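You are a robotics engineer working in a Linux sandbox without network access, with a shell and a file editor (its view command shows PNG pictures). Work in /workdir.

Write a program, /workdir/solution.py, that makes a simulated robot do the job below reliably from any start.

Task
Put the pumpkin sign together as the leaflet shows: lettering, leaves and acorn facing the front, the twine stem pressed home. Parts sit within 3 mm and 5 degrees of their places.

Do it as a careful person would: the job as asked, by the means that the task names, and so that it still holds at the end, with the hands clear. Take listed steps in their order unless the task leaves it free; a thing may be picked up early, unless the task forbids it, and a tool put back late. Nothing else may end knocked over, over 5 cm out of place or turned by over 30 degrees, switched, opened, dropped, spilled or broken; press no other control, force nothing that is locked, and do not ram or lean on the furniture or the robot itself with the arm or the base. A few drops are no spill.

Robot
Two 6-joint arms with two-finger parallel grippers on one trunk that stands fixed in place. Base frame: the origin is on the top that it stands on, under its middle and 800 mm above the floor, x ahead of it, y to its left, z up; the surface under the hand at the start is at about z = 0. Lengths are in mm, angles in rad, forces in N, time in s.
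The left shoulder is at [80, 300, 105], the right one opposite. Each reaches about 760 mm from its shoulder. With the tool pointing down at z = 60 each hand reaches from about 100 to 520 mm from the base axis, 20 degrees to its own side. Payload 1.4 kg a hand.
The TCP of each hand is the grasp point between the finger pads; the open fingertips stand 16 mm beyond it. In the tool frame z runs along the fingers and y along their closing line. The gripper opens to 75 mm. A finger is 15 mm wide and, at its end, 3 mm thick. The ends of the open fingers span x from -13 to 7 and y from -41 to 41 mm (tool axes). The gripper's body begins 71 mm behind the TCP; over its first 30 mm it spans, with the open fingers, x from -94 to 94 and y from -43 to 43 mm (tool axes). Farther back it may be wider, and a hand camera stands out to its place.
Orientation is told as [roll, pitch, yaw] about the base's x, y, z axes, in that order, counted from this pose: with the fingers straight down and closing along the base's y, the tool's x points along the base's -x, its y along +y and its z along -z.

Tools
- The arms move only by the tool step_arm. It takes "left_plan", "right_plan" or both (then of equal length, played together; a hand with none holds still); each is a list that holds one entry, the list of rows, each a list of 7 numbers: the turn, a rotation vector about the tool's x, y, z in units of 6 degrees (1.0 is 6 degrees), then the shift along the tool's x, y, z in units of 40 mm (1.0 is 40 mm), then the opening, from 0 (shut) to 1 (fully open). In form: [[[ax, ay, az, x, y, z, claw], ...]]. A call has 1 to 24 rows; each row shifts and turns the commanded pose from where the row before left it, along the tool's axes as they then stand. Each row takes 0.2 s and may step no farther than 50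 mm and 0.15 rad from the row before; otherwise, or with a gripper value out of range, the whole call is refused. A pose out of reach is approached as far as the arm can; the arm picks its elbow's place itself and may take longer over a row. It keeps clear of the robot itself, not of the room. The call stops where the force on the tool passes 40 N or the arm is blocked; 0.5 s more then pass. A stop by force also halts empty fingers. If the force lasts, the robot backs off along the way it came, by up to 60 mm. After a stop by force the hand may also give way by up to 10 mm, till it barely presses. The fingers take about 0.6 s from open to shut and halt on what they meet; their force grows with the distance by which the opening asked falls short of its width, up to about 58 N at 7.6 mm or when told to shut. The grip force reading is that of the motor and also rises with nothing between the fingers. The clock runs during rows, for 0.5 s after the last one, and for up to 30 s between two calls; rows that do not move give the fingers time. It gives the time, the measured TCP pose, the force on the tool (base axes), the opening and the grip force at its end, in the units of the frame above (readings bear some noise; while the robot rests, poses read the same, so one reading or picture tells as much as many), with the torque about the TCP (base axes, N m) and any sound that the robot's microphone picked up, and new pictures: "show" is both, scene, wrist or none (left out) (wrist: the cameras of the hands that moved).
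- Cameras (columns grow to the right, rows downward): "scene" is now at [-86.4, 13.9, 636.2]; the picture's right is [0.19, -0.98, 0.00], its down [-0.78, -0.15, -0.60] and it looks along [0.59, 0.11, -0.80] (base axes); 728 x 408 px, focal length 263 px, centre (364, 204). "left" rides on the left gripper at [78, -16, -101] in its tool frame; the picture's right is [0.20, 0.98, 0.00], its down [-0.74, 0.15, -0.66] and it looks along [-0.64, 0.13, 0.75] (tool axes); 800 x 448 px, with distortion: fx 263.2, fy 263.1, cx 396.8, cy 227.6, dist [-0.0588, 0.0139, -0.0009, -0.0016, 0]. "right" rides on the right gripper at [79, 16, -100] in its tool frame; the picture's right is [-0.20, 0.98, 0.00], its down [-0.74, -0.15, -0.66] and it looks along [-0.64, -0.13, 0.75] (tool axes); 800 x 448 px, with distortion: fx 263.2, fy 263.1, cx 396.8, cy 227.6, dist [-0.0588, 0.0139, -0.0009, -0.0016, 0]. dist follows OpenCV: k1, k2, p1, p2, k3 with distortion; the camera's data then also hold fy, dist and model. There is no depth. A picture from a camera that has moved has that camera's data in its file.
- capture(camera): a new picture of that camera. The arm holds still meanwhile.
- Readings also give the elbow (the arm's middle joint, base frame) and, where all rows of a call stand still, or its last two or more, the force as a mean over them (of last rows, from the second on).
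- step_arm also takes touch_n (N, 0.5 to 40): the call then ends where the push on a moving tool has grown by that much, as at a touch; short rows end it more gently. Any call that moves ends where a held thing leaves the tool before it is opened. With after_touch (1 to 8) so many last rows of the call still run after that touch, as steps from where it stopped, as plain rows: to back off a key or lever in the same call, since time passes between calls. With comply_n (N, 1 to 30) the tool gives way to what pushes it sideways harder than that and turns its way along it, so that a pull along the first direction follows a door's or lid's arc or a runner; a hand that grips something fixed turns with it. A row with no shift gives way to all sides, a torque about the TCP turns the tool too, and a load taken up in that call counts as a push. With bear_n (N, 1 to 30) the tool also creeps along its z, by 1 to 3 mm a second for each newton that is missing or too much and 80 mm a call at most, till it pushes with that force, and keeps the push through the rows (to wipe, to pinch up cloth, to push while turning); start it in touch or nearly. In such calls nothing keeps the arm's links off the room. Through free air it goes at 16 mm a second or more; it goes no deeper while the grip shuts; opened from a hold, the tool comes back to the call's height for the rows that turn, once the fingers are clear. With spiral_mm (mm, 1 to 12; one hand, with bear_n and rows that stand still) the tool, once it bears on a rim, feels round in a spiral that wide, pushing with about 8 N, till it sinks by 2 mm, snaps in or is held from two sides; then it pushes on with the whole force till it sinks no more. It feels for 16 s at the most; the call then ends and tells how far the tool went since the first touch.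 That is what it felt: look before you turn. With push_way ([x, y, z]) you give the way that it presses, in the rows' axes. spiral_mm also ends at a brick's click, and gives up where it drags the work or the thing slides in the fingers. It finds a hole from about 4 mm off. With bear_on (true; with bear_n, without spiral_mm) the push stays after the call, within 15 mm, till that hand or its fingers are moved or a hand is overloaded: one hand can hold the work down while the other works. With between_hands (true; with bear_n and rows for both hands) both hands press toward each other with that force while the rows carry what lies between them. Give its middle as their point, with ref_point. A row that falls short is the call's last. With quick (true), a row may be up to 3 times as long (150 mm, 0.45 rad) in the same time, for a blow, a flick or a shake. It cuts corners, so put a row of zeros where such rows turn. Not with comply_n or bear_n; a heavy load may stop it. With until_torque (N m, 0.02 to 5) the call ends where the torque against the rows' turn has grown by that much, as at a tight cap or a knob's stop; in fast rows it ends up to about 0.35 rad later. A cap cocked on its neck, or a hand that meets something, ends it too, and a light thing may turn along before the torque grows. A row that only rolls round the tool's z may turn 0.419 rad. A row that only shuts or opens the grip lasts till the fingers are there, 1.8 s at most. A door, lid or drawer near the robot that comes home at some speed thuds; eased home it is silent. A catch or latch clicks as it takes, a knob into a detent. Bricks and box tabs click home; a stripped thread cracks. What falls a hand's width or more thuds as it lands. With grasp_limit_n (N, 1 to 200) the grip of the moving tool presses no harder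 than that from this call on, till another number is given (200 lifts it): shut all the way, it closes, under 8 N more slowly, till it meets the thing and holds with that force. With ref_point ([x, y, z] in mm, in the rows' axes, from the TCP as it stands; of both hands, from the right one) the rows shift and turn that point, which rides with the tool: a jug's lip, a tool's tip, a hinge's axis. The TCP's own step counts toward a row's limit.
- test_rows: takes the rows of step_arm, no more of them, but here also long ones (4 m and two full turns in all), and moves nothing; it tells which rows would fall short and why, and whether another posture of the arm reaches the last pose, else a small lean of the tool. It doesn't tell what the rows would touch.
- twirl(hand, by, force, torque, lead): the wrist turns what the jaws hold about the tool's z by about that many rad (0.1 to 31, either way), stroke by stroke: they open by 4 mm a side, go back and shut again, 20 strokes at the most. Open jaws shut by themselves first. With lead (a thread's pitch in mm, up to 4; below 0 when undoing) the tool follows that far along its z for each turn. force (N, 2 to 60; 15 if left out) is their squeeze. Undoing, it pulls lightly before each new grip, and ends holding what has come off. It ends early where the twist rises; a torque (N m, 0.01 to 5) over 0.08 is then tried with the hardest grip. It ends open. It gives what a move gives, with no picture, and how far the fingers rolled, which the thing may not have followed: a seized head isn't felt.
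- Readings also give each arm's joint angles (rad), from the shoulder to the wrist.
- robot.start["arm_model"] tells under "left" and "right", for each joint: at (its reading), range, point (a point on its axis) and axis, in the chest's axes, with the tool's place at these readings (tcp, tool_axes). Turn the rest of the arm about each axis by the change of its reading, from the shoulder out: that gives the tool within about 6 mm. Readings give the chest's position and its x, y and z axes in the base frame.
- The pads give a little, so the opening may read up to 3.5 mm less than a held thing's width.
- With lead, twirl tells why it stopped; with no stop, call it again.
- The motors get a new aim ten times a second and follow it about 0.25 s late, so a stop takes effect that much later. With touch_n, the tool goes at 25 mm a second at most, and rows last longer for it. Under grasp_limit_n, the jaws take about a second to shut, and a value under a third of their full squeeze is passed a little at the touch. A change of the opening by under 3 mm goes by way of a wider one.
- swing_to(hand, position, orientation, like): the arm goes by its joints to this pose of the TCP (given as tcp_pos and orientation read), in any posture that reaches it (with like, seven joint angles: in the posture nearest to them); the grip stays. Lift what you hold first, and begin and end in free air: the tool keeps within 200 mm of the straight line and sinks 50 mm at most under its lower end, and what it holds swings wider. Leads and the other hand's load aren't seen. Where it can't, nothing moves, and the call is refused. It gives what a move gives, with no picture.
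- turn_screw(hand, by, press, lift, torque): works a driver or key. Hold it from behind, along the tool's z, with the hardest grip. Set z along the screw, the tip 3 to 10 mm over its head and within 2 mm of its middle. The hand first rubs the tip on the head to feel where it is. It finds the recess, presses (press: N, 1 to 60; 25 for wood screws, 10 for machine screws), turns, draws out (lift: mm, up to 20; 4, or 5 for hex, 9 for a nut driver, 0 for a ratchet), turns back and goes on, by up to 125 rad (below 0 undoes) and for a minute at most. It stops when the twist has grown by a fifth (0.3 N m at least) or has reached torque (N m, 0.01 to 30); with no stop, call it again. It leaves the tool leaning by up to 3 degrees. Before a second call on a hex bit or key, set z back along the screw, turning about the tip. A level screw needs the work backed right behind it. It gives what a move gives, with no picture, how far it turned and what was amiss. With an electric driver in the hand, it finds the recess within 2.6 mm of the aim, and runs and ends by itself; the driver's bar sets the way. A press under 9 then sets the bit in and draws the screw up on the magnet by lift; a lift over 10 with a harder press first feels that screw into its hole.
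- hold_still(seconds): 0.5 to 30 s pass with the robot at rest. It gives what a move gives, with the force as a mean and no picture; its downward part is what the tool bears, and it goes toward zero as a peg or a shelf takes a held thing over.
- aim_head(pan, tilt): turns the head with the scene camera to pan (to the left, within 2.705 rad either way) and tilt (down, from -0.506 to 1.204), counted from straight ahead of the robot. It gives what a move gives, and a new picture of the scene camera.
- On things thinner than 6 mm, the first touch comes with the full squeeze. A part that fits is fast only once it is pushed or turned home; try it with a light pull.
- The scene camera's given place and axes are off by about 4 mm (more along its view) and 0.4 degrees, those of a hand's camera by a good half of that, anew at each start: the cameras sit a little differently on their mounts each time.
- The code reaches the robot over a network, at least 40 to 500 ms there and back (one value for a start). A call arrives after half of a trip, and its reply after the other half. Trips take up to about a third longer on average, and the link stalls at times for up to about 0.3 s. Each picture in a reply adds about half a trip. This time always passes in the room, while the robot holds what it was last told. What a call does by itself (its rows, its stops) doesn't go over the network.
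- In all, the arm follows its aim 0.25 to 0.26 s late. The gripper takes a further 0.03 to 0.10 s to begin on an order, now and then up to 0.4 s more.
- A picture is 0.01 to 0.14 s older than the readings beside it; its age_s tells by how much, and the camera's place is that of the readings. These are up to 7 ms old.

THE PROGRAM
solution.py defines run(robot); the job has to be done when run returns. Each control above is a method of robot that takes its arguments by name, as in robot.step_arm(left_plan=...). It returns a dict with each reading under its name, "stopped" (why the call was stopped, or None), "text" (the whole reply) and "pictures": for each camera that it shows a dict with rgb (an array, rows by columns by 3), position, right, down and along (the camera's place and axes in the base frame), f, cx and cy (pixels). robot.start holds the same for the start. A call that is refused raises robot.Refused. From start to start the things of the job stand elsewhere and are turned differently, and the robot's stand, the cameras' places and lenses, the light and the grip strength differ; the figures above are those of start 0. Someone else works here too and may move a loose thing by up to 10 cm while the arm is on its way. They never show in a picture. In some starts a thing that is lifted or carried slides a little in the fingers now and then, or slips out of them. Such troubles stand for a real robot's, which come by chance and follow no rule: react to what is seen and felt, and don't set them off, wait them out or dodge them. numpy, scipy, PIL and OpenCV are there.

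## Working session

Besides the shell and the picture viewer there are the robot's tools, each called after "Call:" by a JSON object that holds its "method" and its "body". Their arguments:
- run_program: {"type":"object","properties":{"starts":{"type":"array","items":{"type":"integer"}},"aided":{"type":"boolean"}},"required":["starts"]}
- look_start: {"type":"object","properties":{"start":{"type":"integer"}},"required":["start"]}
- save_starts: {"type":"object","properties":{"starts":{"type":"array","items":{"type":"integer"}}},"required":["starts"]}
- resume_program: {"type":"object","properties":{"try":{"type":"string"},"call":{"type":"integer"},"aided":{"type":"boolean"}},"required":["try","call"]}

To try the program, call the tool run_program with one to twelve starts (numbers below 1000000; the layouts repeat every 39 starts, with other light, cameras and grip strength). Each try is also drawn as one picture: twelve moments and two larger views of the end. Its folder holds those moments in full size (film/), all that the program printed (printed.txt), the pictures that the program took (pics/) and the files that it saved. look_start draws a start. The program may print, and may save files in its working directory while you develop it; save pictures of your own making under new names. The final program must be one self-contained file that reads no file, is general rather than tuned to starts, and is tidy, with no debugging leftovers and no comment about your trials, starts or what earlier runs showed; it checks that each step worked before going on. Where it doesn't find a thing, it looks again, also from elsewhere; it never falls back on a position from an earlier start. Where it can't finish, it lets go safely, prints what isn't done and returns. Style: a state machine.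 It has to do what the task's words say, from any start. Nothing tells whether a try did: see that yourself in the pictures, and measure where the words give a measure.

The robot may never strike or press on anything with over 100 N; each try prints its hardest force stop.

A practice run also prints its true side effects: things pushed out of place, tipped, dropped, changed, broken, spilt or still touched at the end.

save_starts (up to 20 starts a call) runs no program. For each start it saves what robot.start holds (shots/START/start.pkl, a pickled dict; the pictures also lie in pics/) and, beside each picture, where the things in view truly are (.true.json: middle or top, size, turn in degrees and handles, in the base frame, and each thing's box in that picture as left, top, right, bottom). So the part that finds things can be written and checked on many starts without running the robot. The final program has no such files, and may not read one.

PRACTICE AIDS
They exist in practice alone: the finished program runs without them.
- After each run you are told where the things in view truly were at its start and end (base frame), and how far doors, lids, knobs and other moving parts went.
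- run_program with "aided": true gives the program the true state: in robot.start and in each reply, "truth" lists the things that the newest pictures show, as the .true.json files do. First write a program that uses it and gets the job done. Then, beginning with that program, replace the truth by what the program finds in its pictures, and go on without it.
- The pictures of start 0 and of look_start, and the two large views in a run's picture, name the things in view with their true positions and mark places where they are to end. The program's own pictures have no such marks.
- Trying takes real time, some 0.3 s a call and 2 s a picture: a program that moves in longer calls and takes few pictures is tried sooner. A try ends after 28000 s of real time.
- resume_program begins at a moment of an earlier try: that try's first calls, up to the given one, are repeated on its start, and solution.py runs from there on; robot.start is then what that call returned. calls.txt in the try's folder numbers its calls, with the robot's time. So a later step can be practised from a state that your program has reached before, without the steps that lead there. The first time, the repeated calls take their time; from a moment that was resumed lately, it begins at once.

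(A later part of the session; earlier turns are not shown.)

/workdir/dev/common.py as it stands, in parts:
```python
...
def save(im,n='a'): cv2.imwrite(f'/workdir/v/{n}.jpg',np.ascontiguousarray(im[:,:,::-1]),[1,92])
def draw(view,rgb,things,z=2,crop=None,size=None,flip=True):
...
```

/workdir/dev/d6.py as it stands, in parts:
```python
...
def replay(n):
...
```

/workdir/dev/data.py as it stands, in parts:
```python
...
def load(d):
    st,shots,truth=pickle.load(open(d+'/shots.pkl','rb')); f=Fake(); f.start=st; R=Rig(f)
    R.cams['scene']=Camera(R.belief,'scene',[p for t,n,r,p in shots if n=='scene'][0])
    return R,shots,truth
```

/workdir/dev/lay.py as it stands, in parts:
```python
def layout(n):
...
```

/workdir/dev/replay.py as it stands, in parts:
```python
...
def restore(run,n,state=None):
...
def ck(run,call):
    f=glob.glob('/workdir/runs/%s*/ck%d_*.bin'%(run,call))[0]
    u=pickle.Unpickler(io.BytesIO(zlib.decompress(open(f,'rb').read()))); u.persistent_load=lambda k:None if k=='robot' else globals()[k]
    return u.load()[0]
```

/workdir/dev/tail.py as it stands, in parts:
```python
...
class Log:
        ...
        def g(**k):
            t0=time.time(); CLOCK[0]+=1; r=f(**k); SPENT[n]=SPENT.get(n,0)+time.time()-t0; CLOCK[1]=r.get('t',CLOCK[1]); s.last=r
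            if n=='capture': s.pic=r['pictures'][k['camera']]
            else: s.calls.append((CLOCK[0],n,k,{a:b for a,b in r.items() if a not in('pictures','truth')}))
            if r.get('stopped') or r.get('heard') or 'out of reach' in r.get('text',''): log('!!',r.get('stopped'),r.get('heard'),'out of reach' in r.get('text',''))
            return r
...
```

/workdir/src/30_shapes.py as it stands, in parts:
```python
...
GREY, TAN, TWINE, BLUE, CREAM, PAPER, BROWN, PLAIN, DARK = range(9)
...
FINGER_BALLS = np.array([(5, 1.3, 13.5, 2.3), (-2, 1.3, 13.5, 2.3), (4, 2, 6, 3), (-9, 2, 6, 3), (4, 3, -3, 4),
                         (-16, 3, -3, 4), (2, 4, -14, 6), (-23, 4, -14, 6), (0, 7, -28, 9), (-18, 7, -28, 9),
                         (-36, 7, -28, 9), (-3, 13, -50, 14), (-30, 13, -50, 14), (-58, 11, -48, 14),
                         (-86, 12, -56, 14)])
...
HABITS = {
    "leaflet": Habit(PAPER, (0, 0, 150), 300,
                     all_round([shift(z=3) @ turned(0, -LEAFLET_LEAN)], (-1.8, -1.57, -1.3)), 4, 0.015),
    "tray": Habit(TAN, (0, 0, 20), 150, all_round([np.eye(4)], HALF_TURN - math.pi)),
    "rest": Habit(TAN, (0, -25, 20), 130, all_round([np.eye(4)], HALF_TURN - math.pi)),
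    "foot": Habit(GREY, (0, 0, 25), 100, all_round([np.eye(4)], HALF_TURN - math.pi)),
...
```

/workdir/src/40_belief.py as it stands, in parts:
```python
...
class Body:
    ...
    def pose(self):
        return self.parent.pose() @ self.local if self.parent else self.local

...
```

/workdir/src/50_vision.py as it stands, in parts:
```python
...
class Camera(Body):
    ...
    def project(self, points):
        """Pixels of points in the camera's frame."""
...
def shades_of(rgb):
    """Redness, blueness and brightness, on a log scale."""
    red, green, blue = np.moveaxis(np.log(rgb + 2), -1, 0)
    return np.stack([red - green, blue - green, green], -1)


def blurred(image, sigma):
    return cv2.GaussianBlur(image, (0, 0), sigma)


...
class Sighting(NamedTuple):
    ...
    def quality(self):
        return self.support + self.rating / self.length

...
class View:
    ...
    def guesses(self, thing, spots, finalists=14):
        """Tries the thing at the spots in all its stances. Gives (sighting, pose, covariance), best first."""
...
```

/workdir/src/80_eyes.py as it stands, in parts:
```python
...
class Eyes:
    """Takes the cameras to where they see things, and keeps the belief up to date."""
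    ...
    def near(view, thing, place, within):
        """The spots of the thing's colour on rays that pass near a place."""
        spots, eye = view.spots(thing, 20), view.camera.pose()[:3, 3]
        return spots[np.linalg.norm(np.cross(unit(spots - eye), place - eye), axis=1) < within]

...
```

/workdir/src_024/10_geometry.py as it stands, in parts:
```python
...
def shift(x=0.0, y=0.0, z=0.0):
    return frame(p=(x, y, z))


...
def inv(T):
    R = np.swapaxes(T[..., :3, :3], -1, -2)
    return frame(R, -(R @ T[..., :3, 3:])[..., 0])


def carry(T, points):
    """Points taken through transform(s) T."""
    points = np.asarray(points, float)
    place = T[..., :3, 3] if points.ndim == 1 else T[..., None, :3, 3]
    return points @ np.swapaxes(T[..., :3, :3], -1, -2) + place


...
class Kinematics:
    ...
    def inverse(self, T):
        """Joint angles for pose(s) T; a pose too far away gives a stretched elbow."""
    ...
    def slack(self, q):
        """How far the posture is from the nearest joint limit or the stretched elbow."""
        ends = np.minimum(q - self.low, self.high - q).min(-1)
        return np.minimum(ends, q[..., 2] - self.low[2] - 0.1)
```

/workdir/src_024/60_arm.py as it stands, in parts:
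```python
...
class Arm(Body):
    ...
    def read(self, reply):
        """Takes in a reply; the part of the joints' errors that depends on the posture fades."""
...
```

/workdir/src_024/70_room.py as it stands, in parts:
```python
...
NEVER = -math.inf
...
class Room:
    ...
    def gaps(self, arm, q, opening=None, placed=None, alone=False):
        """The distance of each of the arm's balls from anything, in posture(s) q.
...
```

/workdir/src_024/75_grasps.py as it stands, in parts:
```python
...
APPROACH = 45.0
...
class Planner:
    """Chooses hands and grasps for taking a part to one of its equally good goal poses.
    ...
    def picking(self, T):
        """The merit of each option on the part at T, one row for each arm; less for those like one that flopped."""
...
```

```bash
cd /workdir && cat dev/lay.py dev/data.py | head -60; python - <<'EOF'
exec(open('/workdir/dev/r3.py').read().split("if __name__")[0])
for n in range(39):
    T=layout(n); a=T['acorn spray']; s=T['twine stem']
    print(n,a['centre'],a['yaw'],a['tilt'],'|',s['centre'],s['tilt'])
EOF
```

```text
def layout(n):
    T={}
    for f in sorted(glob.glob(f'/workdir/shots/{n}/pics/*true.json')):
        j=json.load(open(f)); j=j['things'] if isinstance(j,dict) else j
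        for t in j: T[t['name']]=t
    for d in RUNS:
        if d.endswith(f'start{n}'): T.update(pickle.load(open(d+'/shots.pkl','rb'))[2])
    return T
exec(open('/workdir/dev/common.py').read()); exec(open('/workdir/dev/harness.py').read()); exec(open('/workdir/dev/collect.py').read())
RUNS=[d for d in sorted(glob.glob('/workdir/runs/01[01]_*')) if not d.endswith(('t11','t35'))]
class Fake: pass
def load(d):
    st,shots,truth=pickle.load(open(d+'/shots.pkl','rb')); f=Fake(); f.start=st; R=Rig(f)
    R.cams['scene']=Camera(R.belief,'scene',[p for t,n,r,p in shots if n=='scene'][0])
    return R,shots,truth
0 [206.0, -184.0, 13.0] 64.0 99 | [358.0, -292.0, 39.0] 0
1 [459.0, -180.0, 11.0] 61.0 66 | [352.0, -295.0, 39.0] 0
2 [325.0, -112.0, 11.0] 157.0 66 | [443.0, -198.0, 10.0] 94
3 [481.0, -320.0, 13.0] -58.0 99 | [425.0, -202.0, 10.0] 94
4 [154.0, -121.0, 16.0] -72.0 73 | [394.0, -188.0, 39.0] 0
5 [307.0, -171.0, 11.0] 173.0 66 | [429.0, -199.0, 11.0] 94
6 [368.0, -228.0, 11.0] 61.0 66 | [391.0, -248.0, 10.0] 94
7 [293.0, -549.0, 16.0] 71.0 73 | [404.0, -330.0, 39.0] 0
8 [314.0, -357.0, 16.0] 1.0 73 | [450.0, -79.0, 10.0] 94
9 [372.0, -509.0, 16.0] 99.0 73 | [350.0, -255.0, 11.0] 94
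10 [355.0, 106.0, 16.0] -27.0 73 | [367.0, -17.0, 39.0] 0
11 [261.0, -108.0, 14.0] 179.0 63 | [394.0, -242.0, 39.0] 0
12 [401.0, -312.0, 11.0] -56.0 66 | [386.0, -136.0, 39.0] 0
13 [285.0, -185.0, 13.0] -16.0 99 | [376.0, -209.0, 10.0] 94
14 [231.0, -166.0, 11.0] 163.0 66 | [412.0, -270.0, 39.0] 0
15 [238.0, -121.0, 16.0] 34.0 73 | [497.0, -205.0, 10.0] 94
16 [203.0, -480.0, 16.0] 10.0 73 | [396.0, -396.0, 39.0] 0
17 [194.0, -430.0, 16.0] -20.0 73 | [397.0, -396.0, 39.0] 0
18 [497.0, -333.0, 13.0] -125.0 99 | [406.0, -171.0, 39.0] 0
19 [113.0, -41.0, 16.0] -55.0 73 | [340.0, 0.0, 39.0] 0
20 [595.0, -120.0, 16.0] 21.0 73 | [343.0, 52.0, 39.0] 0
21 [188.0, 19.0, 16.0] -115.0 73 | [421.0, 126.0, 11.0] 94
22 [200.0, 5.0, 11.0] -168.0 66 | [475.0, 7.0, 10.0] 94
23 [341.0, -272.0, 16.0] -129.0 73 | [331.0, -381.0, 39.0] 0
24 [235.0, -221.0, 16.0] -81.0 73 | [325.0, -229.0, 11.0] 94
25 [545.0, -426.0, 16.0] 21.0 73 | [464.0, -331.0, 10.0] 94
26 [408.0, -48.0, 11.0] -171.0 66 | [418.0, -99.0, 11.0] 94
27 [211.0, 6.0, 16.0] -18.0 73 | [430.0, 79.0, 39.0] 1
28 [304.0, -542.0, 16.0] 7.0 73 | [346.0, -344.0, 39.0] 0
29 [429.0, -195.0, 11.0] 39.0 66 | [359.0, 78.0, 11.0] 94
30 [166.0, -20.0, 13.0] 84.0 99 | [434.0, 31.0, 11.0] 94
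31 [216.0, -173.0, 16.0] 27.0 73 | [413.0, -122.0, 39.0] 0
32 [547.0, -382.0, 16.0] 43.0 73 | [412.0, -139.0, 10.0] 94
33 [409.0, -394.0, 31.0] -149.0 37 | [341.0, -266.0, 39.0] 0
34 [533.0, -378.0, 16.0] 170.0 73 | [429.0, -153.0, 11.0] 94
35 [400.0, -352.0, 16.0] 8.0 73 | [436.0, -112.0, 32.0] 0
36 [496.0, -96.0, 16.0] -20.0 73 | [341.0, 104.0, 39.0] 0
37 [157.0, -62.0, 16.0] -91.0 73 | [385.0, 138.0, 10.0] 94
38 [179.0, -112.0, 16.0] -113.0 73 | [390.0, 50.0, 39.0] 0
```

```bash
cd /workdir && time python dev/r3.py 19 34 33 10; cat dev/show.py
```

```text
19 130,100 | Dac l(352 215) | fo l2.8 | bo r1.4 | st r2.9 | ac l1.3> | le r3.0 23s
34 170,0 | fo r3.0 | bo r2.8 | st r2.6 | Dac r(372 -104) | ac l2.5 | twist | le r2.6 11s
33 160,0 | fo l3.0 | bo l3.0 | st r2.9 | Dac r(362 -139) | ac l2.6 | twist | le r2.4 7s
10 150,0 | fo l3.0 | bo l1.5 | st r2.9 | ac l2.5 | le r2.9 4s
exec(open('/workdir/dev/replay.py').read())
run=sys.argv[1]; ims=[]
for a in sys.argv[2:]:
    n,*rest=a.split(':'); job,view,rgb=restore(run,int(n))
    if rest:
        t=[t for k,t in job.things.items() if k.startswith(rest[0])][0]; z=float(rest[1]) if len(rest)>1 else 3
        im=draw(view,rgb,job.things.values(),z,carry(t.pose(),t.shape.middle*(t.name!='stem')*(len(rest)<3)),(800,448))
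    else: im=cv2.resize(draw(view,rgb,job.things.values(),2),(800,448),interpolation=cv2.INTER_AREA)
    cv2.putText(im,a,(5,20),0,.6,(255,255,0),2); ims.append(im)
save(grid_(ims,2))
real	0m45.252s
user	0m43.668s
sys	0m1.491s
```

```bash
cd /workdir && ls runs/025_start136/ck*move* runs/025_start151/ck*move*; cat > /tmp/t6.py <<'EOF'
exec(open('/workdir/dev/replay.py').read())
for run,call in (('025_start136',39),('025_start151',259)):
    f=glob.glob('/workdir/runs/%s*/ck%d_move*.bin'%(run,call))[0]
    u=pickle.Unpickler(io.BytesIO(zlib.decompress(open(f,'rb').read()))); u.persistent_load=lambda k:None if k=='robot' else globals()[k]
    job=u.load()[0]
    part=job.things['acorn spray']; T=part.pose(); print(run,T, job.things['leaflet'].pose()[:3,3], [a.offsets for a in job.arms])
    mover=Planner(job.room,part,[T]); m=mover.picking(T)
    print('pickable',[(int((r>NEVER).sum()),r.max()) for r in m])
    opts=mover.options
    for arm in job.arms:
        tools=T@np.array([g.pose for g in opts])
        q = arm.kinematics.inverse(np.array([tools, tools @ shift(z=-APPROACH / 2), tools @ shift(z=-APPROACH), shift(z=27) @ tools]))
        sl=arm.kinematics.slack(q); slack=np.min(sl+np.c_[[0,.03,.06,.02]],0)
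        op=np.array([g.opening for g in opts]); F=np.full(len(opts),-99.);B=F.copy()
        for o in set(op):
            a=op==o; gaps=job.room.gaps(arm,q[:3,a],o,{part:T},alone=True).min(0)
            F[a]=gaps[:,-2*len(FINGER_BALLS):].min(1); B[a]=gaps[:,:-2*len(FINGER_BALLS)].min(1)
        sc=np.minimum(np.minimum(F/3.5,B/15),(slack-.06)/.19)
        for k in np.argsort(-sc)[:8]: print(' ',arm.name,k,opts[k].width,'slack',slack[k].round(2),'F',F[k].round(1),'B',B[k].round(1),'z',tools[k,:3,2],'q',q[0,k])
EOF
python /tmp/t6.py
```

```text
runs/025_start136/ck36_move_aside.bin
runs/025_start136/ck39_move_aside.bin
runs/025_start136/ck42_move_aside.bin
runs/025_start151/ck256_move_aside.bin
runs/025_start151/ck262_move_aside.bin
runs/025_start151/ck268_move_aside.bin
025_start136 [[  0.446   0.651  -0.614 139.106]
 [ -0.625  -0.264  -0.734 -29.385]
 [ -0.64    0.712   0.289   7.636]
 [  0.      0.      0.      1.   ]] [406.395 137.282   3.849] [array([-0.002,  0.003,  0.001,  0.024,  0.005,  0.03 ]), array([-0.001,  0.001, -0.004, -0.018, -0.008, -0.051])]
pickable [(0, np.float64(-inf)), (3, np.float64(1.3887311480586653))]
  left 1808 6 slack 0.05 F 0.6 B 19.4 z [-0.132 -0.24  -0.962] q [-1.072  0.123  2.224  0.648  0.242 -1.976]
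  left 1377 15 slack 0.04 F 1.1 B 17.2 z [-0.162 -0.277 -0.947] q [-1.078  0.129  2.236  0.608  0.287 -1.987]
  left 1593 6 slack 0.86 F -0.5 B 11.9 z [-0.28  -0.415 -0.865] q [-1.201  0.113  2.169  0.544  0.433  0.99 ]
  left 945 15 slack 0.03 F -0.6 B 16.7 z [-0.162 -0.277 -0.947] q [-1.087  0.13   2.231  0.609  0.285 -1.997]
  left 1583 6 slack 0.39 F -1.1 B 12.7 z [-0.327 -0.068 -0.942] q [-1.251  0.42   1.739  1.027  0.349  1.055]
  left 1798 6 slack 0.08 F -0.2 B -6.0 z [-0.164  0.116 -0.98 ] q [-1.139  0.396  1.809  1.118  0.11  -1.946]
  left 721 15 slack 0.52 F -1.4 B 3.0 z [-0.471 -0.248 -0.846] q [-1.17   0.35   1.863  0.881  0.569  1.087]
  left 289 15 slack 0.53 F -1.4 B 5.6 z [-0.471 -0.248 -0.846] q [-1.179  0.353  1.854  0.881  0.569  1.076]
  right 1807 6 slack 0.43 F 1.4 B 17.1 z [ 0.025 -0.05  -0.998] q [1.233 0.35  1.86  0.972 0.033 0.343]
  right 1377 15 slack 0.12 F 1.1 B 17.2 z [-0.162 -0.277 -0.947] q [ 1.194  0.594  1.599  1.273 -0.056  0.302]
  right 1808 6 slack 0.16 F 0.6 B 19.4 z [-0.132 -0.24  -0.962] q [ 1.193  0.582  1.599  1.239 -0.04   0.303]
  right 1806 6 slack 0.69 F -0.5 B 22.2 z [ 0.18   0.144 -0.973] q [1.285 0.132 2.113 0.706 0.126 0.378]
  right 945 15 slack 0.13 F -0.6 B 16.7 z [-0.162 -0.277 -0.947] q [ 1.196  0.583  1.614  1.27  -0.056  0.304]
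  right 1798 6 slack 0.54 F -0.2 B -6.0 z [-0.164  0.116 -0.98 ] q [ 1.095  0.287  1.961  0.868 -0.207  0.281]
  right 936 15 slack 0.22 F -1.5 B -5.4 z [-0.358 -0.105 -0.928] q [ 1.077  0.531  1.71   1.181 -0.275  0.191]
  right 954 15 slack 0.01 F -1.5 B 4.3 z [ 0.043 -0.431 -0.901] q [1.309 0.675 1.505 1.384 0.148 0.422]Traceback (most recent call last):
  File "/tmp/t6.py", line 3, in <module>
    f=glob.glob('/workdir/runs/%s*/ck%d_move*.bin'%(run,call))[0]
      ~~~~~~~~~~~~~~~~~~~~~~~~~~~~~~~~~~~~~~~~~~~~~~~~~~~~~~~~^^^
IndexError: list index out of range
```

```bash
cd /workdir && sed -i "s/(('025_start136',39),('025_start151',259))/(('025_start151',262),)/" /tmp/t6.py && python /tmp/t6.py; python - <<'EOF'
exec(open('/workdir/dev/replay.py').read())
job=ck('025_start151',255) if glob.glob('/workdir/runs/025_start151/ck255_*') else ck('025_start151',250)
print(job.arms[1].kinematics.low,job.arms[1].kinematics.high,job.arms[1].nominal.low,job.arms[1].nominal.high)
EOF
python dev/show.py 025_start151 6:acorn:3 7:acorn:3
```

```text
025_start151 [[  -0.753   -0.654   -0.08   522.828]
 [   0.13    -0.267    0.955 -405.407]
 [  -0.645    0.708    0.286    8.12 ]
 [   0.       0.       0.       1.   ]] [462.702 -91.766   4.229] [array([ 0.002,  0.015, -0.008, -0.01 ,  0.015,  0.063]), array([-0.001, -0.003,  0.001, -0.009, -0.015, -0.01 ])]
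pickable [(0, np.float64(-inf)), (1, np.float64(0.4905940599473768))]
  left 95 5 slack -0.2 F -12.1 B -11.5 z [-0.291 -0.775 -0.561] q [-0.781  1.428  0.24   0.933  0.868 -0.137]
  left 149 15 slack -0.2 F -13.8 B -61.8 z [-0.537 -0.826  0.172] q [-0.787  1.8    0.24  -1.193  1.293  0.244]
  left 83 5 slack -0.2 F -14.7 B -14.0 z [-0.255 -0.803 -0.538] q [-0.778  1.434  0.24   0.853  0.861 -0.192]
  left 556 15 slack -0.74 F -14.5 B -31.1 z [-0.883 -0.365 -0.295] q [-0.785  1.571  0.24   2.254  1.087 -2.367]
  left 124 15 slack -0.74 F -13.7 B -30.5 z [-0.883 -0.365 -0.295] q [-0.782  1.57   0.24   2.258  1.085 -2.363]
  left 71 5 slack -0.2 F -14.8 B -20.3 z [-0.219 -0.829 -0.515] q [-0.779  1.445  0.24   0.768  0.85  -0.248]
  left 581 15 slack -0.2 F -15.0 B -62.4 z [-0.537 -0.826  0.172] q [-0.791  1.801  0.24  -1.186  1.291  0.252]
  left 254 15 slack -0.76 F -14.1 B -57.9 z [ 0.824  0.548 -0.145] q [-1.2    1.585  0.24   2.242 -1.304  2.6  ]
  right 1798 6 slack 0.49 F 0.3 B 6.7 z [ 0.204  0.03  -0.978] q [-0.361  0.752  1.255  0.959 -0.1    1.193]
  right 1799 6 slack 0.29 F -0.4 B 38.5 z [ 0.191  0.276 -0.942] q [-0.441  0.906  1.047  1.138 -0.336  1.089]
  right 1368 15 slack 0.26 F -0.6 B 34.3 z [ 0.187  0.324 -0.927] q [-0.436  0.917  1.041  1.155 -0.381  1.085]
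  right 1583 6 slack 0.19 F -0.7 B 33.8 z [ 0.191  0.276 -0.942] q [-0.271  0.698  1.317  1.017 -0.323 -1.874]
  right 1367 15 slack 0.44 F -0.8 B 12.0 z [ 0.201  0.13  -0.971] q [-0.377  0.787  1.213  1.008 -0.195  1.172]
  right 936 15 slack 0.27 F -0.9 B 35.1 z [ 0.187  0.324 -0.927] q [-0.431  0.908  1.054  1.149 -0.38   1.09 ]
  right 937 15 slack -0.01 F -0.1 B 13.5 z [ 0.167  0.506 -0.847] q [-0.479  1.085  0.812  1.352 -0.551  0.985]
  right 721 15 slack 0.07 F -1.4 B 39.6 z [ 0.167  0.506 -0.847] q [-0.338  0.795  1.169  1.198 -0.56  -1.991]
[-2.4   -1.536  0.34  -1.536 -1.536 -2.059] [2.398 2.056 3.054 1.527 1.522 2.05 ] [-2.4   -1.536  0.34  -1.536 -1.536 -2.059] [2.4   2.059 3.054 1.536 1.536 2.059]
```

View /workdir/v/a.jpg

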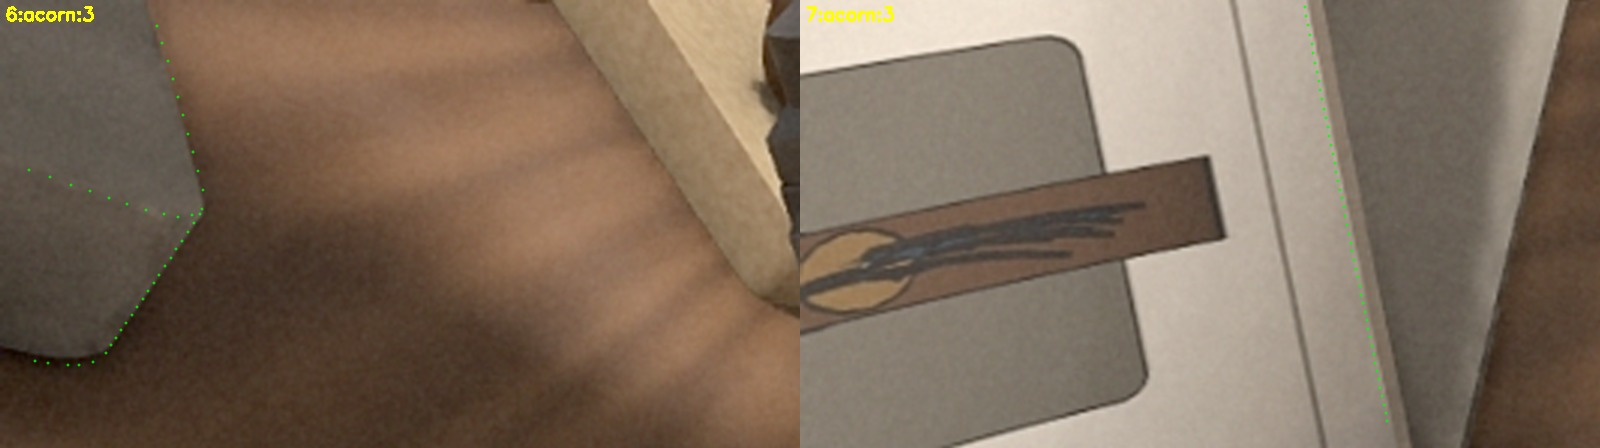

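```bash
cd /workdir && sed -n '28,34p;63,70p;99,106p' runs/025_start150/log.txt | cut -c1-170; grep -n "discover acorn" runs/025_start150/log.txt | tail -3 | cut -c1-170;  sed -n '31,38p;65,70p' runs/025_start127/log.txt | cut -c1-170
```

```text
  42 116    look 12 right foot:0.83/0.47/2.3 board:0.91/0.18/3.3 rest:0.85/0.27/3.7 leafl:1.00/0.82/3.9 
  45 128    look 13 right tray:0.95/0.53/1.2 leafl:1.00/0.82/1.6 stem:0.87/0.31/1.1 
  45 128 inspect acorn spray [ 419.57 -405.27   32.5 ]
  48 137    look 14 right  
  52 145    look 15 right tray:0.83/0.28/1.0 foot:0.78/0.26/1.5 rest:0.99/0.25/1.2 stem:0.98/0.15/0.8 board:0.96/0.19/1.2 leafl:1.00/0.89/0.3 
  55 159    look 16 right tray:0.96/0.37/0.5 leaf:0.91/-0.02/0.4 foot:0.98/0.29/0.5 
  58 178    look 17 right foot:0.89/0.44/1.0 board:0.82/0.13/0.7 tray:0.90/0.28/1.3 leafl:1.00/0.96/1.1 rest:0.95/0.26/0.8 
 109 390    discover acorn spray 0.69 0.17 0.43 [214.33 -82.82  28.93] [-0.59  0.72  0.37]
 112 408    look 32 right tray:0.96/0.60/1.4 leafl:1.00/0.89/1.6 stem:0.91/0.26/1.4 
 112 408 inspect acorn spray [ 419.85 -398.03   42.53]
 115 421    look 33 right  
 115 421    discover acorn spray 0.49 0.04 0.98 [ 420.97 -399.95   38.25] [0.58 0.22 0.78]
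 118 436    look 34 right tray:0.83/0.30/0.7 foot:0.90/0.32/1.6 leaf:0.83/0.07/0.6 stem:0.98/0.08/0.9 rest:0.93/0.12/2.5 
 122 448    look 35 right tray:0.98/0.45/1.7 leafl:1.00/0.74/1.8 foot:0.99/0.37/1.4 stem:0.90/0.33/1.7 
 125 459    look 36 right tray:0.98/0.51/0.6 leaf:0.86/0.09/0.5 leafl:0.99/0.79/0.6 
 178 688    look 51 right tray:0.96/0.52/1.3 leafl:1.00/0.70/1.5 leaf:0.78/-0.04/1.2 foot:0.87/0.18/1.1 stem:0.93/0.35/1.3 
 181 708    look 52 right tray:0.95/0.53/1.3 
 181 708 inspect acorn spray [ 419.53 -398.35   43.36]
 184 723    look 53 right  
 184 723    discover acorn spray 0.67 0.13 1.0 [ 418.18 -399.27   44.89] [ 0.6  -0.02  0.8 ]
 187 735    look 54 right tray:0.81/0.32/0.6 leafl:1.00/0.85/0.9 
 190 742    look 55 right foot:0.87/0.47/0.6 leafl:0.98/0.71/1.9 tray:0.98/0.24/1.1 
 190 742 inspect acorn spray [672.92 601.98  24.  ]
167: 296 1230    discover acorn spray 0.31 -0.16 1.0 [ 413.08 -563.85   26.83] [-0.83 -0.51  0.24]
169: 299 1242    discover acorn spray 0.31 -0.15 1.0 [ 459.5  -539.4     2.28] [-0.04 -0.79 -0.61]
173: 305 1271    discover acorn spray 0.77 0.15 1.0 [ 418.52 -399.68   44.59] [ 0.6  -0.03  0.8 ]
  49 145    look 14 right tray:1.00/0.60/2.1 leafl:1.00/0.96/2.6 
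  54 160    look 15 left leafl:1.00/0.80/7.3 rest:0.95/0.35/8.0 tray:0.99/0.44/9.5 foot:0.99/0.20/8.0 stem:0.88/0.32/8.8 
  54 160 inspect acorn spray [353.09  91.42  24.43]
  57 174    look 16 left leafl:1.00/0.79/1.5 tray:0.99/0.44/0.4 rest:0.72/0.09/1.3 stem:0.93/0.26/0.6 
  57 174    discover acorn spray 0.61 0.19 1.0 [351.91  93.55  27.71] [-0.62  0.68  0.39]
  60 184    look 17 left leafl:1.00/0.77/0.6 rest:0.72/0.14/0.6 
  60 184    discover acorn spray 0.6 0.04 0.94 [450.52 144.56  39.31] [-0.7  -0.65  0.3 ]
  60 184 inspect acorn spray [269.97 100.09  32.98]
 108 382    look 31 right leafl:0.99/0.77/1.5 tray:1.00/0.76/1.2 stem:0.98/0.44/1.3 
 108 382 inspect acorn spray [356.    89.82  27.15]
 112 398    look 32 left leafl:1.00/0.91/0.9 tray:0.99/0.50/0.7 rest:0.79/0.14/0.4 board:0.70/0.15/0.4 stem:0.93/0.41/0.7 
 112 398    discover acorn spray 0.77 0.22 1.0 [353.04  91.31  25.6 ] [-0.64  0.71  0.3 ]
 115 407    look 33 left leafl:1.00/0.77/2.0 acorn:0.74/0.22/1.6 rest:0.74/0.07/1.0 
 115 407 STATE lay_out None
```

```bash
cd /workdir && cat > dev/raw.py <<'EOF'
# raw.py RUN x,y,z zoom n n n ... : raw crop and tint crop
exec(open('/workdir/dev/replay.py').read())
ims=[]
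for spec in sys.argv[1:]:
    run,p,z,ns=spec.split('/'); p=np.array(eval(p),float); z=float(z)
    for n in map(int,ns.split(',')):
        job,view,rgb=restore(run,n); c=view.camera
        im=draw(view,rgb,[],z,p,(400,400))
        t=np.repeat((view.tints[CREAM]*255).astype('uint8')[...,None],3,2)
        tt=draw(view,t,[],z,p,(400,400)); cv2.putText(im,str(n),(5,20),0,.6,(255,255,0),2)
        u=c.project(carry(inv(c.pose()),p)).astype(int); u=np.clip(u,0,c.size-1)
        print(n,c.pose()[:3,3],u,shades_of(blurred(rgb.astype('f4'),1))[u[1],u[0]]-c.wood,c.wood)
        ims+=[im,tt]
save(grid_(ims,4))
EOF
python dev/raw.py 025_start150/418,-399,44/3/14,15,33,34,53,54 025_start127/353,91,26/3/16,17
```

```text
14 [ 357.665 -406.31   175.198] [270 139] [-0.226  0.141 -0.282] [ 0.36  -0.357  4.134]
15 [ 361.734 -497.018  151.711] [425 131] [-0.182  0.133  0.278] [ 0.359 -0.356  4.131]
33 [ 337.727 -400.162  170.872] [539 152] [-0.244  0.158 -0.006] [ 0.357 -0.352  4.124]
34 [ 376.391 -485.395  153.189] [391 109] [-0.188  0.117  0.208] [ 0.357 -0.352  4.12 ]
53 [ 339.733 -397.469  172.775] [600 156] [-0.252  0.178  0.306] [ 0.357 -0.352  4.115]
54 [ 367.573 -472.872  177.96 ] [544 157] [-0.183  0.131  0.27 ] [ 0.357 -0.352  4.116]
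16 [265.506  87.776 152.025] [512 152] [-0.253  0.15   0.608] [ 0.36  -0.35   4.279]
17 [311.136  14.274 151.687] [570 175] [-0.267  0.169  0.845] [ 0.362 -0.354  4.244]
```

View /workdir/v/a.jpg

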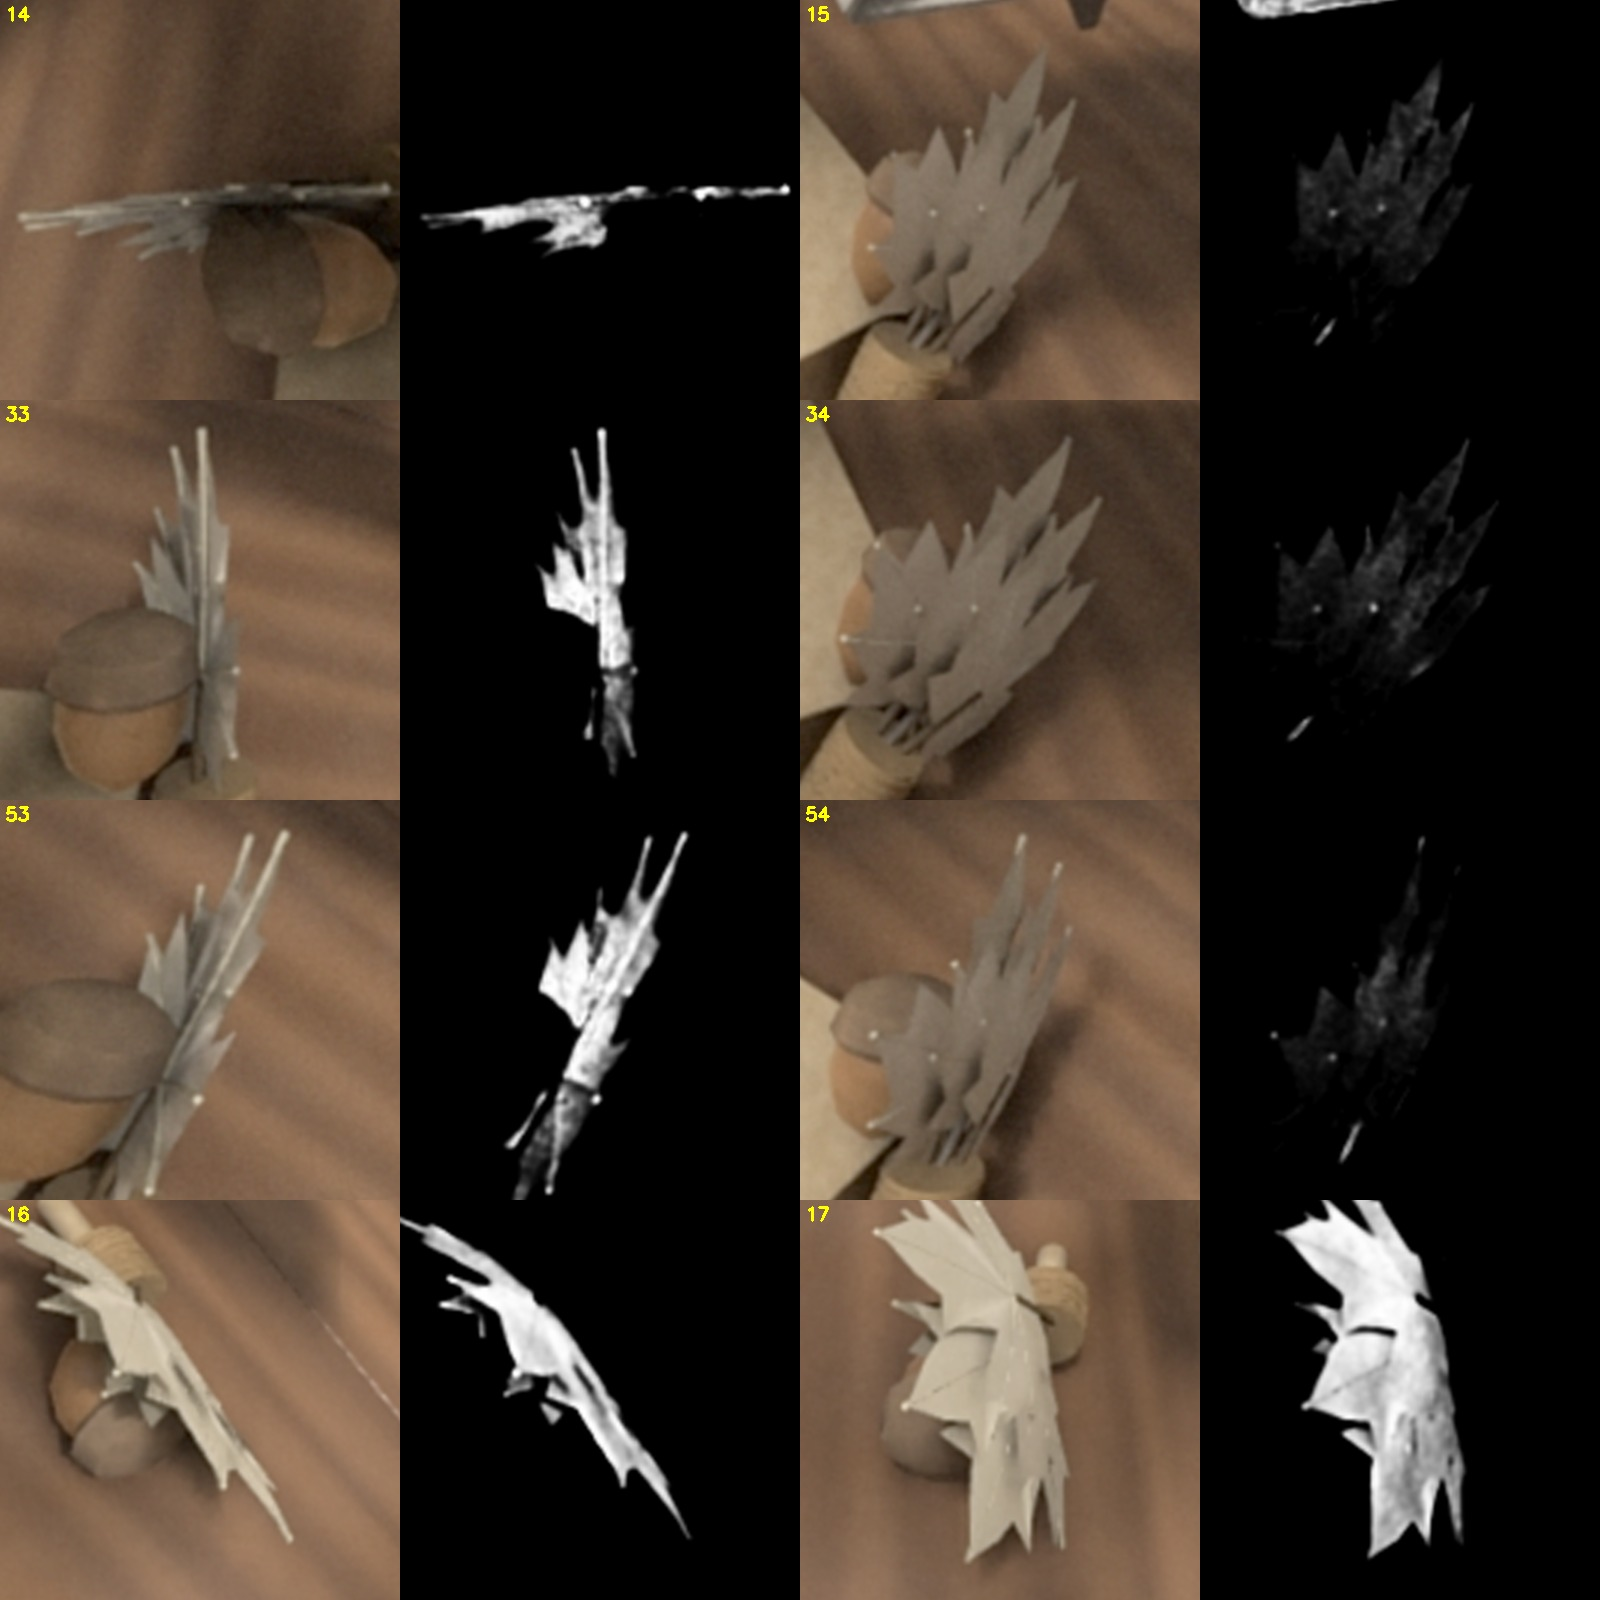

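```bash
cd /workdir && cat > /tmp/t7.py <<'EOF'
exec(open('/workdir/dev/replay.py').read())
for run,n,p in (('025_start127',16,(353.09,91.42,24.43)),('025_start127',17,(353.09,91.42,24.43)),('025_start150',15,(419.57,-405.27,32.5)),('025_start150',34,(419.57,-405.27,32.5)),('025_start150',54,(419.57,-405.27,32.5)),('025_start150',14,(419.57,-405.27,32.5))):
    job,view,rgb=restore(run,n); t=job.things['acorn spray']; t.known=False; p=np.array(p)
    sp=Eyes.near(view,t,p,80); print(run,n,'spots',sp[:4].tolist())
    for spots in (sp[:2],sp[:1],[p]):
      for rep in range(2):
        t0=time.time(); g=view.guesses(t,spots)
        print('  ',len(spots),' | '.join('%.2f %.2f %.2f r%.0f %s %s'%(s.support,s.quality(),s.share,s.rating,carry(view.camera.pose()@s.pose,HABITS[t.name].anchor).round(),(view.camera.pose()@s.pose)[2,:3].round(2)) for s,_,_ in g[:2]),round(time.time()-t0))
EOF
python /tmp/t7.py
```

```text
025_start127 16 spots [[452, 148, 42], [340, 100, 42]]
   2 0.74 1.05 1.00 r158 [353.  92.  26.] [-0.65  0.7   0.3 ] | 0.72 1.02 1.00 r152 [353.  92.  26.] [-0.65  0.7   0.3 ] 5
   2 0.76 1.08 1.00 r159 [353.  92.  25.] [-0.65  0.7   0.3 ] | 0.71 1.03 1.00 r158 [353.  92.  25.] [-0.65  0.7   0.3 ] 5
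   1  4
   1  4
   1 0.75 1.07 1.00 r164 [353.  92.  25.] [-0.65  0.7   0.3 ] | 0.70 1.02 1.00 r160 [353.  92.  26.] [-0.65  0.7   0.3 ] 4
   1 0.75 1.08 1.00 r166 [353.  92.  26.] [-0.65  0.7   0.3 ] | 0.70 1.00 1.00 r155 [353.  92.  26.] [-0.65  0.7   0.3 ] 4
025_start127 17 spots [[344, 96, 42], [456, 140, 42]]
   2 0.59 0.64 0.93 r16 [452. 150.  38.] [-0.68 -0.65  0.33] 6
   2 0.60 0.69 0.94 r36 [452. 142.  35.] [-0.63 -0.73  0.27] 6
   1 0.83 1.12 1.00 r142 [354.  93.  25.] [-0.64  0.71  0.29] | 0.64 0.73 1.00 r49 [353.  94.  28.] [-0.59  0.68  0.43] 4
   1 0.84 1.13 1.00 r141 [354.  93.  25.] [-0.64  0.71  0.29] | 0.84 1.13 1.00 r140 [354.  93.  25.] [-0.64  0.71  0.3 ] 4
   1 0.85 1.14 1.00 r142 [354.  93.  25.] [-0.64  0.71  0.29] | 0.85 1.15 1.00 r142 [354.  93.  25.] [-0.64  0.71  0.29] 3
   1 0.83 1.12 1.00 r142 [354.  93.  25.] [-0.64  0.71  0.29] | 0.84 1.13 1.00 r141 [354.  93.  25.] [-0.64  0.71  0.29] 3
025_start150 15 spots [[452, -300, 42], [536, -304, 42]]
   2 0.40 0.44 0.99 r17 [ 448. -310.   37.] [ 0.03 -0.87  0.49] 6
   2 0.41 0.47 0.99 r26 [ 448. -308.   35.] [-0.02 -0.89  0.46] 6
   1  3
   1 0.40 0.44 0.99 r17 [ 448. -309.   36.] [-0.03 -0.87  0.48] 4
   1 0.34 0.22 0.50 r-42 [ 417. -368.    3.] [ 0.25 -0.94  0.22] | 0.38 0.25 0.94 r-54 [ 420. -392.   29.] [-0.7   0.49  0.53] 4
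   1 0.42 0.31 0.48 r-39 [ 417. -364.    3.] [ 0.11 -0.96  0.27] | 0.39 0.27 0.66 r-41 [ 423. -378.   12.] [ 0.45 -0.76  0.47] 5
025_start150 34 spots []
   0  0
   0  0
   0  0
   0  0
   1 0.39 0.28 0.94 r-58 [ 416. -389.   24.] [-0.77  0.51 -0.4 ] | 0.44 0.29 0.92 r-59 [ 419. -391.   25.] [-0.71  0.5   0.5 ] 6
   1 0.34 0.20 0.66 r-51 [ 420. -378.   10.] [ 0.43 -0.82  0.39] | 0.35 0.22 0.89 r-53 [ 420. -395.   26.] [-0.55  0.59  0.58] 5
025_start150 54 spots []
   0  0
   0  0
   0  0
   0  0
   1 0.46 0.37 0.96 r-43 [ 422. -389.   31.] [ 0.83 -0.34  0.45] | 0.29 0.16 0.91 r-57 [ 419. -391.   23.] [-0.62  0.66 -0.42] 5
   1 0.33 0.19 0.91 r-57 [ 418. -392.   25.] [-0.61  0.67 -0.43] | 0.30 0.16 0.84 r-61 [ 420. -398.   14.] [-0.05  0.88 -0.48] 5
025_start150 14 spots []
   0  0
   0  0
   0  0
   0  0
   1 0.52 0.48 0.99 r-20 [ 412. -402.   42.] [-0.03  0.02  1.  ] | 0.47 0.43 0.96 r-21 [ 411. -401.   42.] [ 0.02 -0.04  1.  ] 7
   1 0.71 0.77 1.00 r34 [ 420. -397.   44.] [ 0.6  -0.02  0.8 ] | 0.68 0.74 1.00 r33 [ 420. -397.   44.] [ 0.6  -0.02  0.8 ] 8
```

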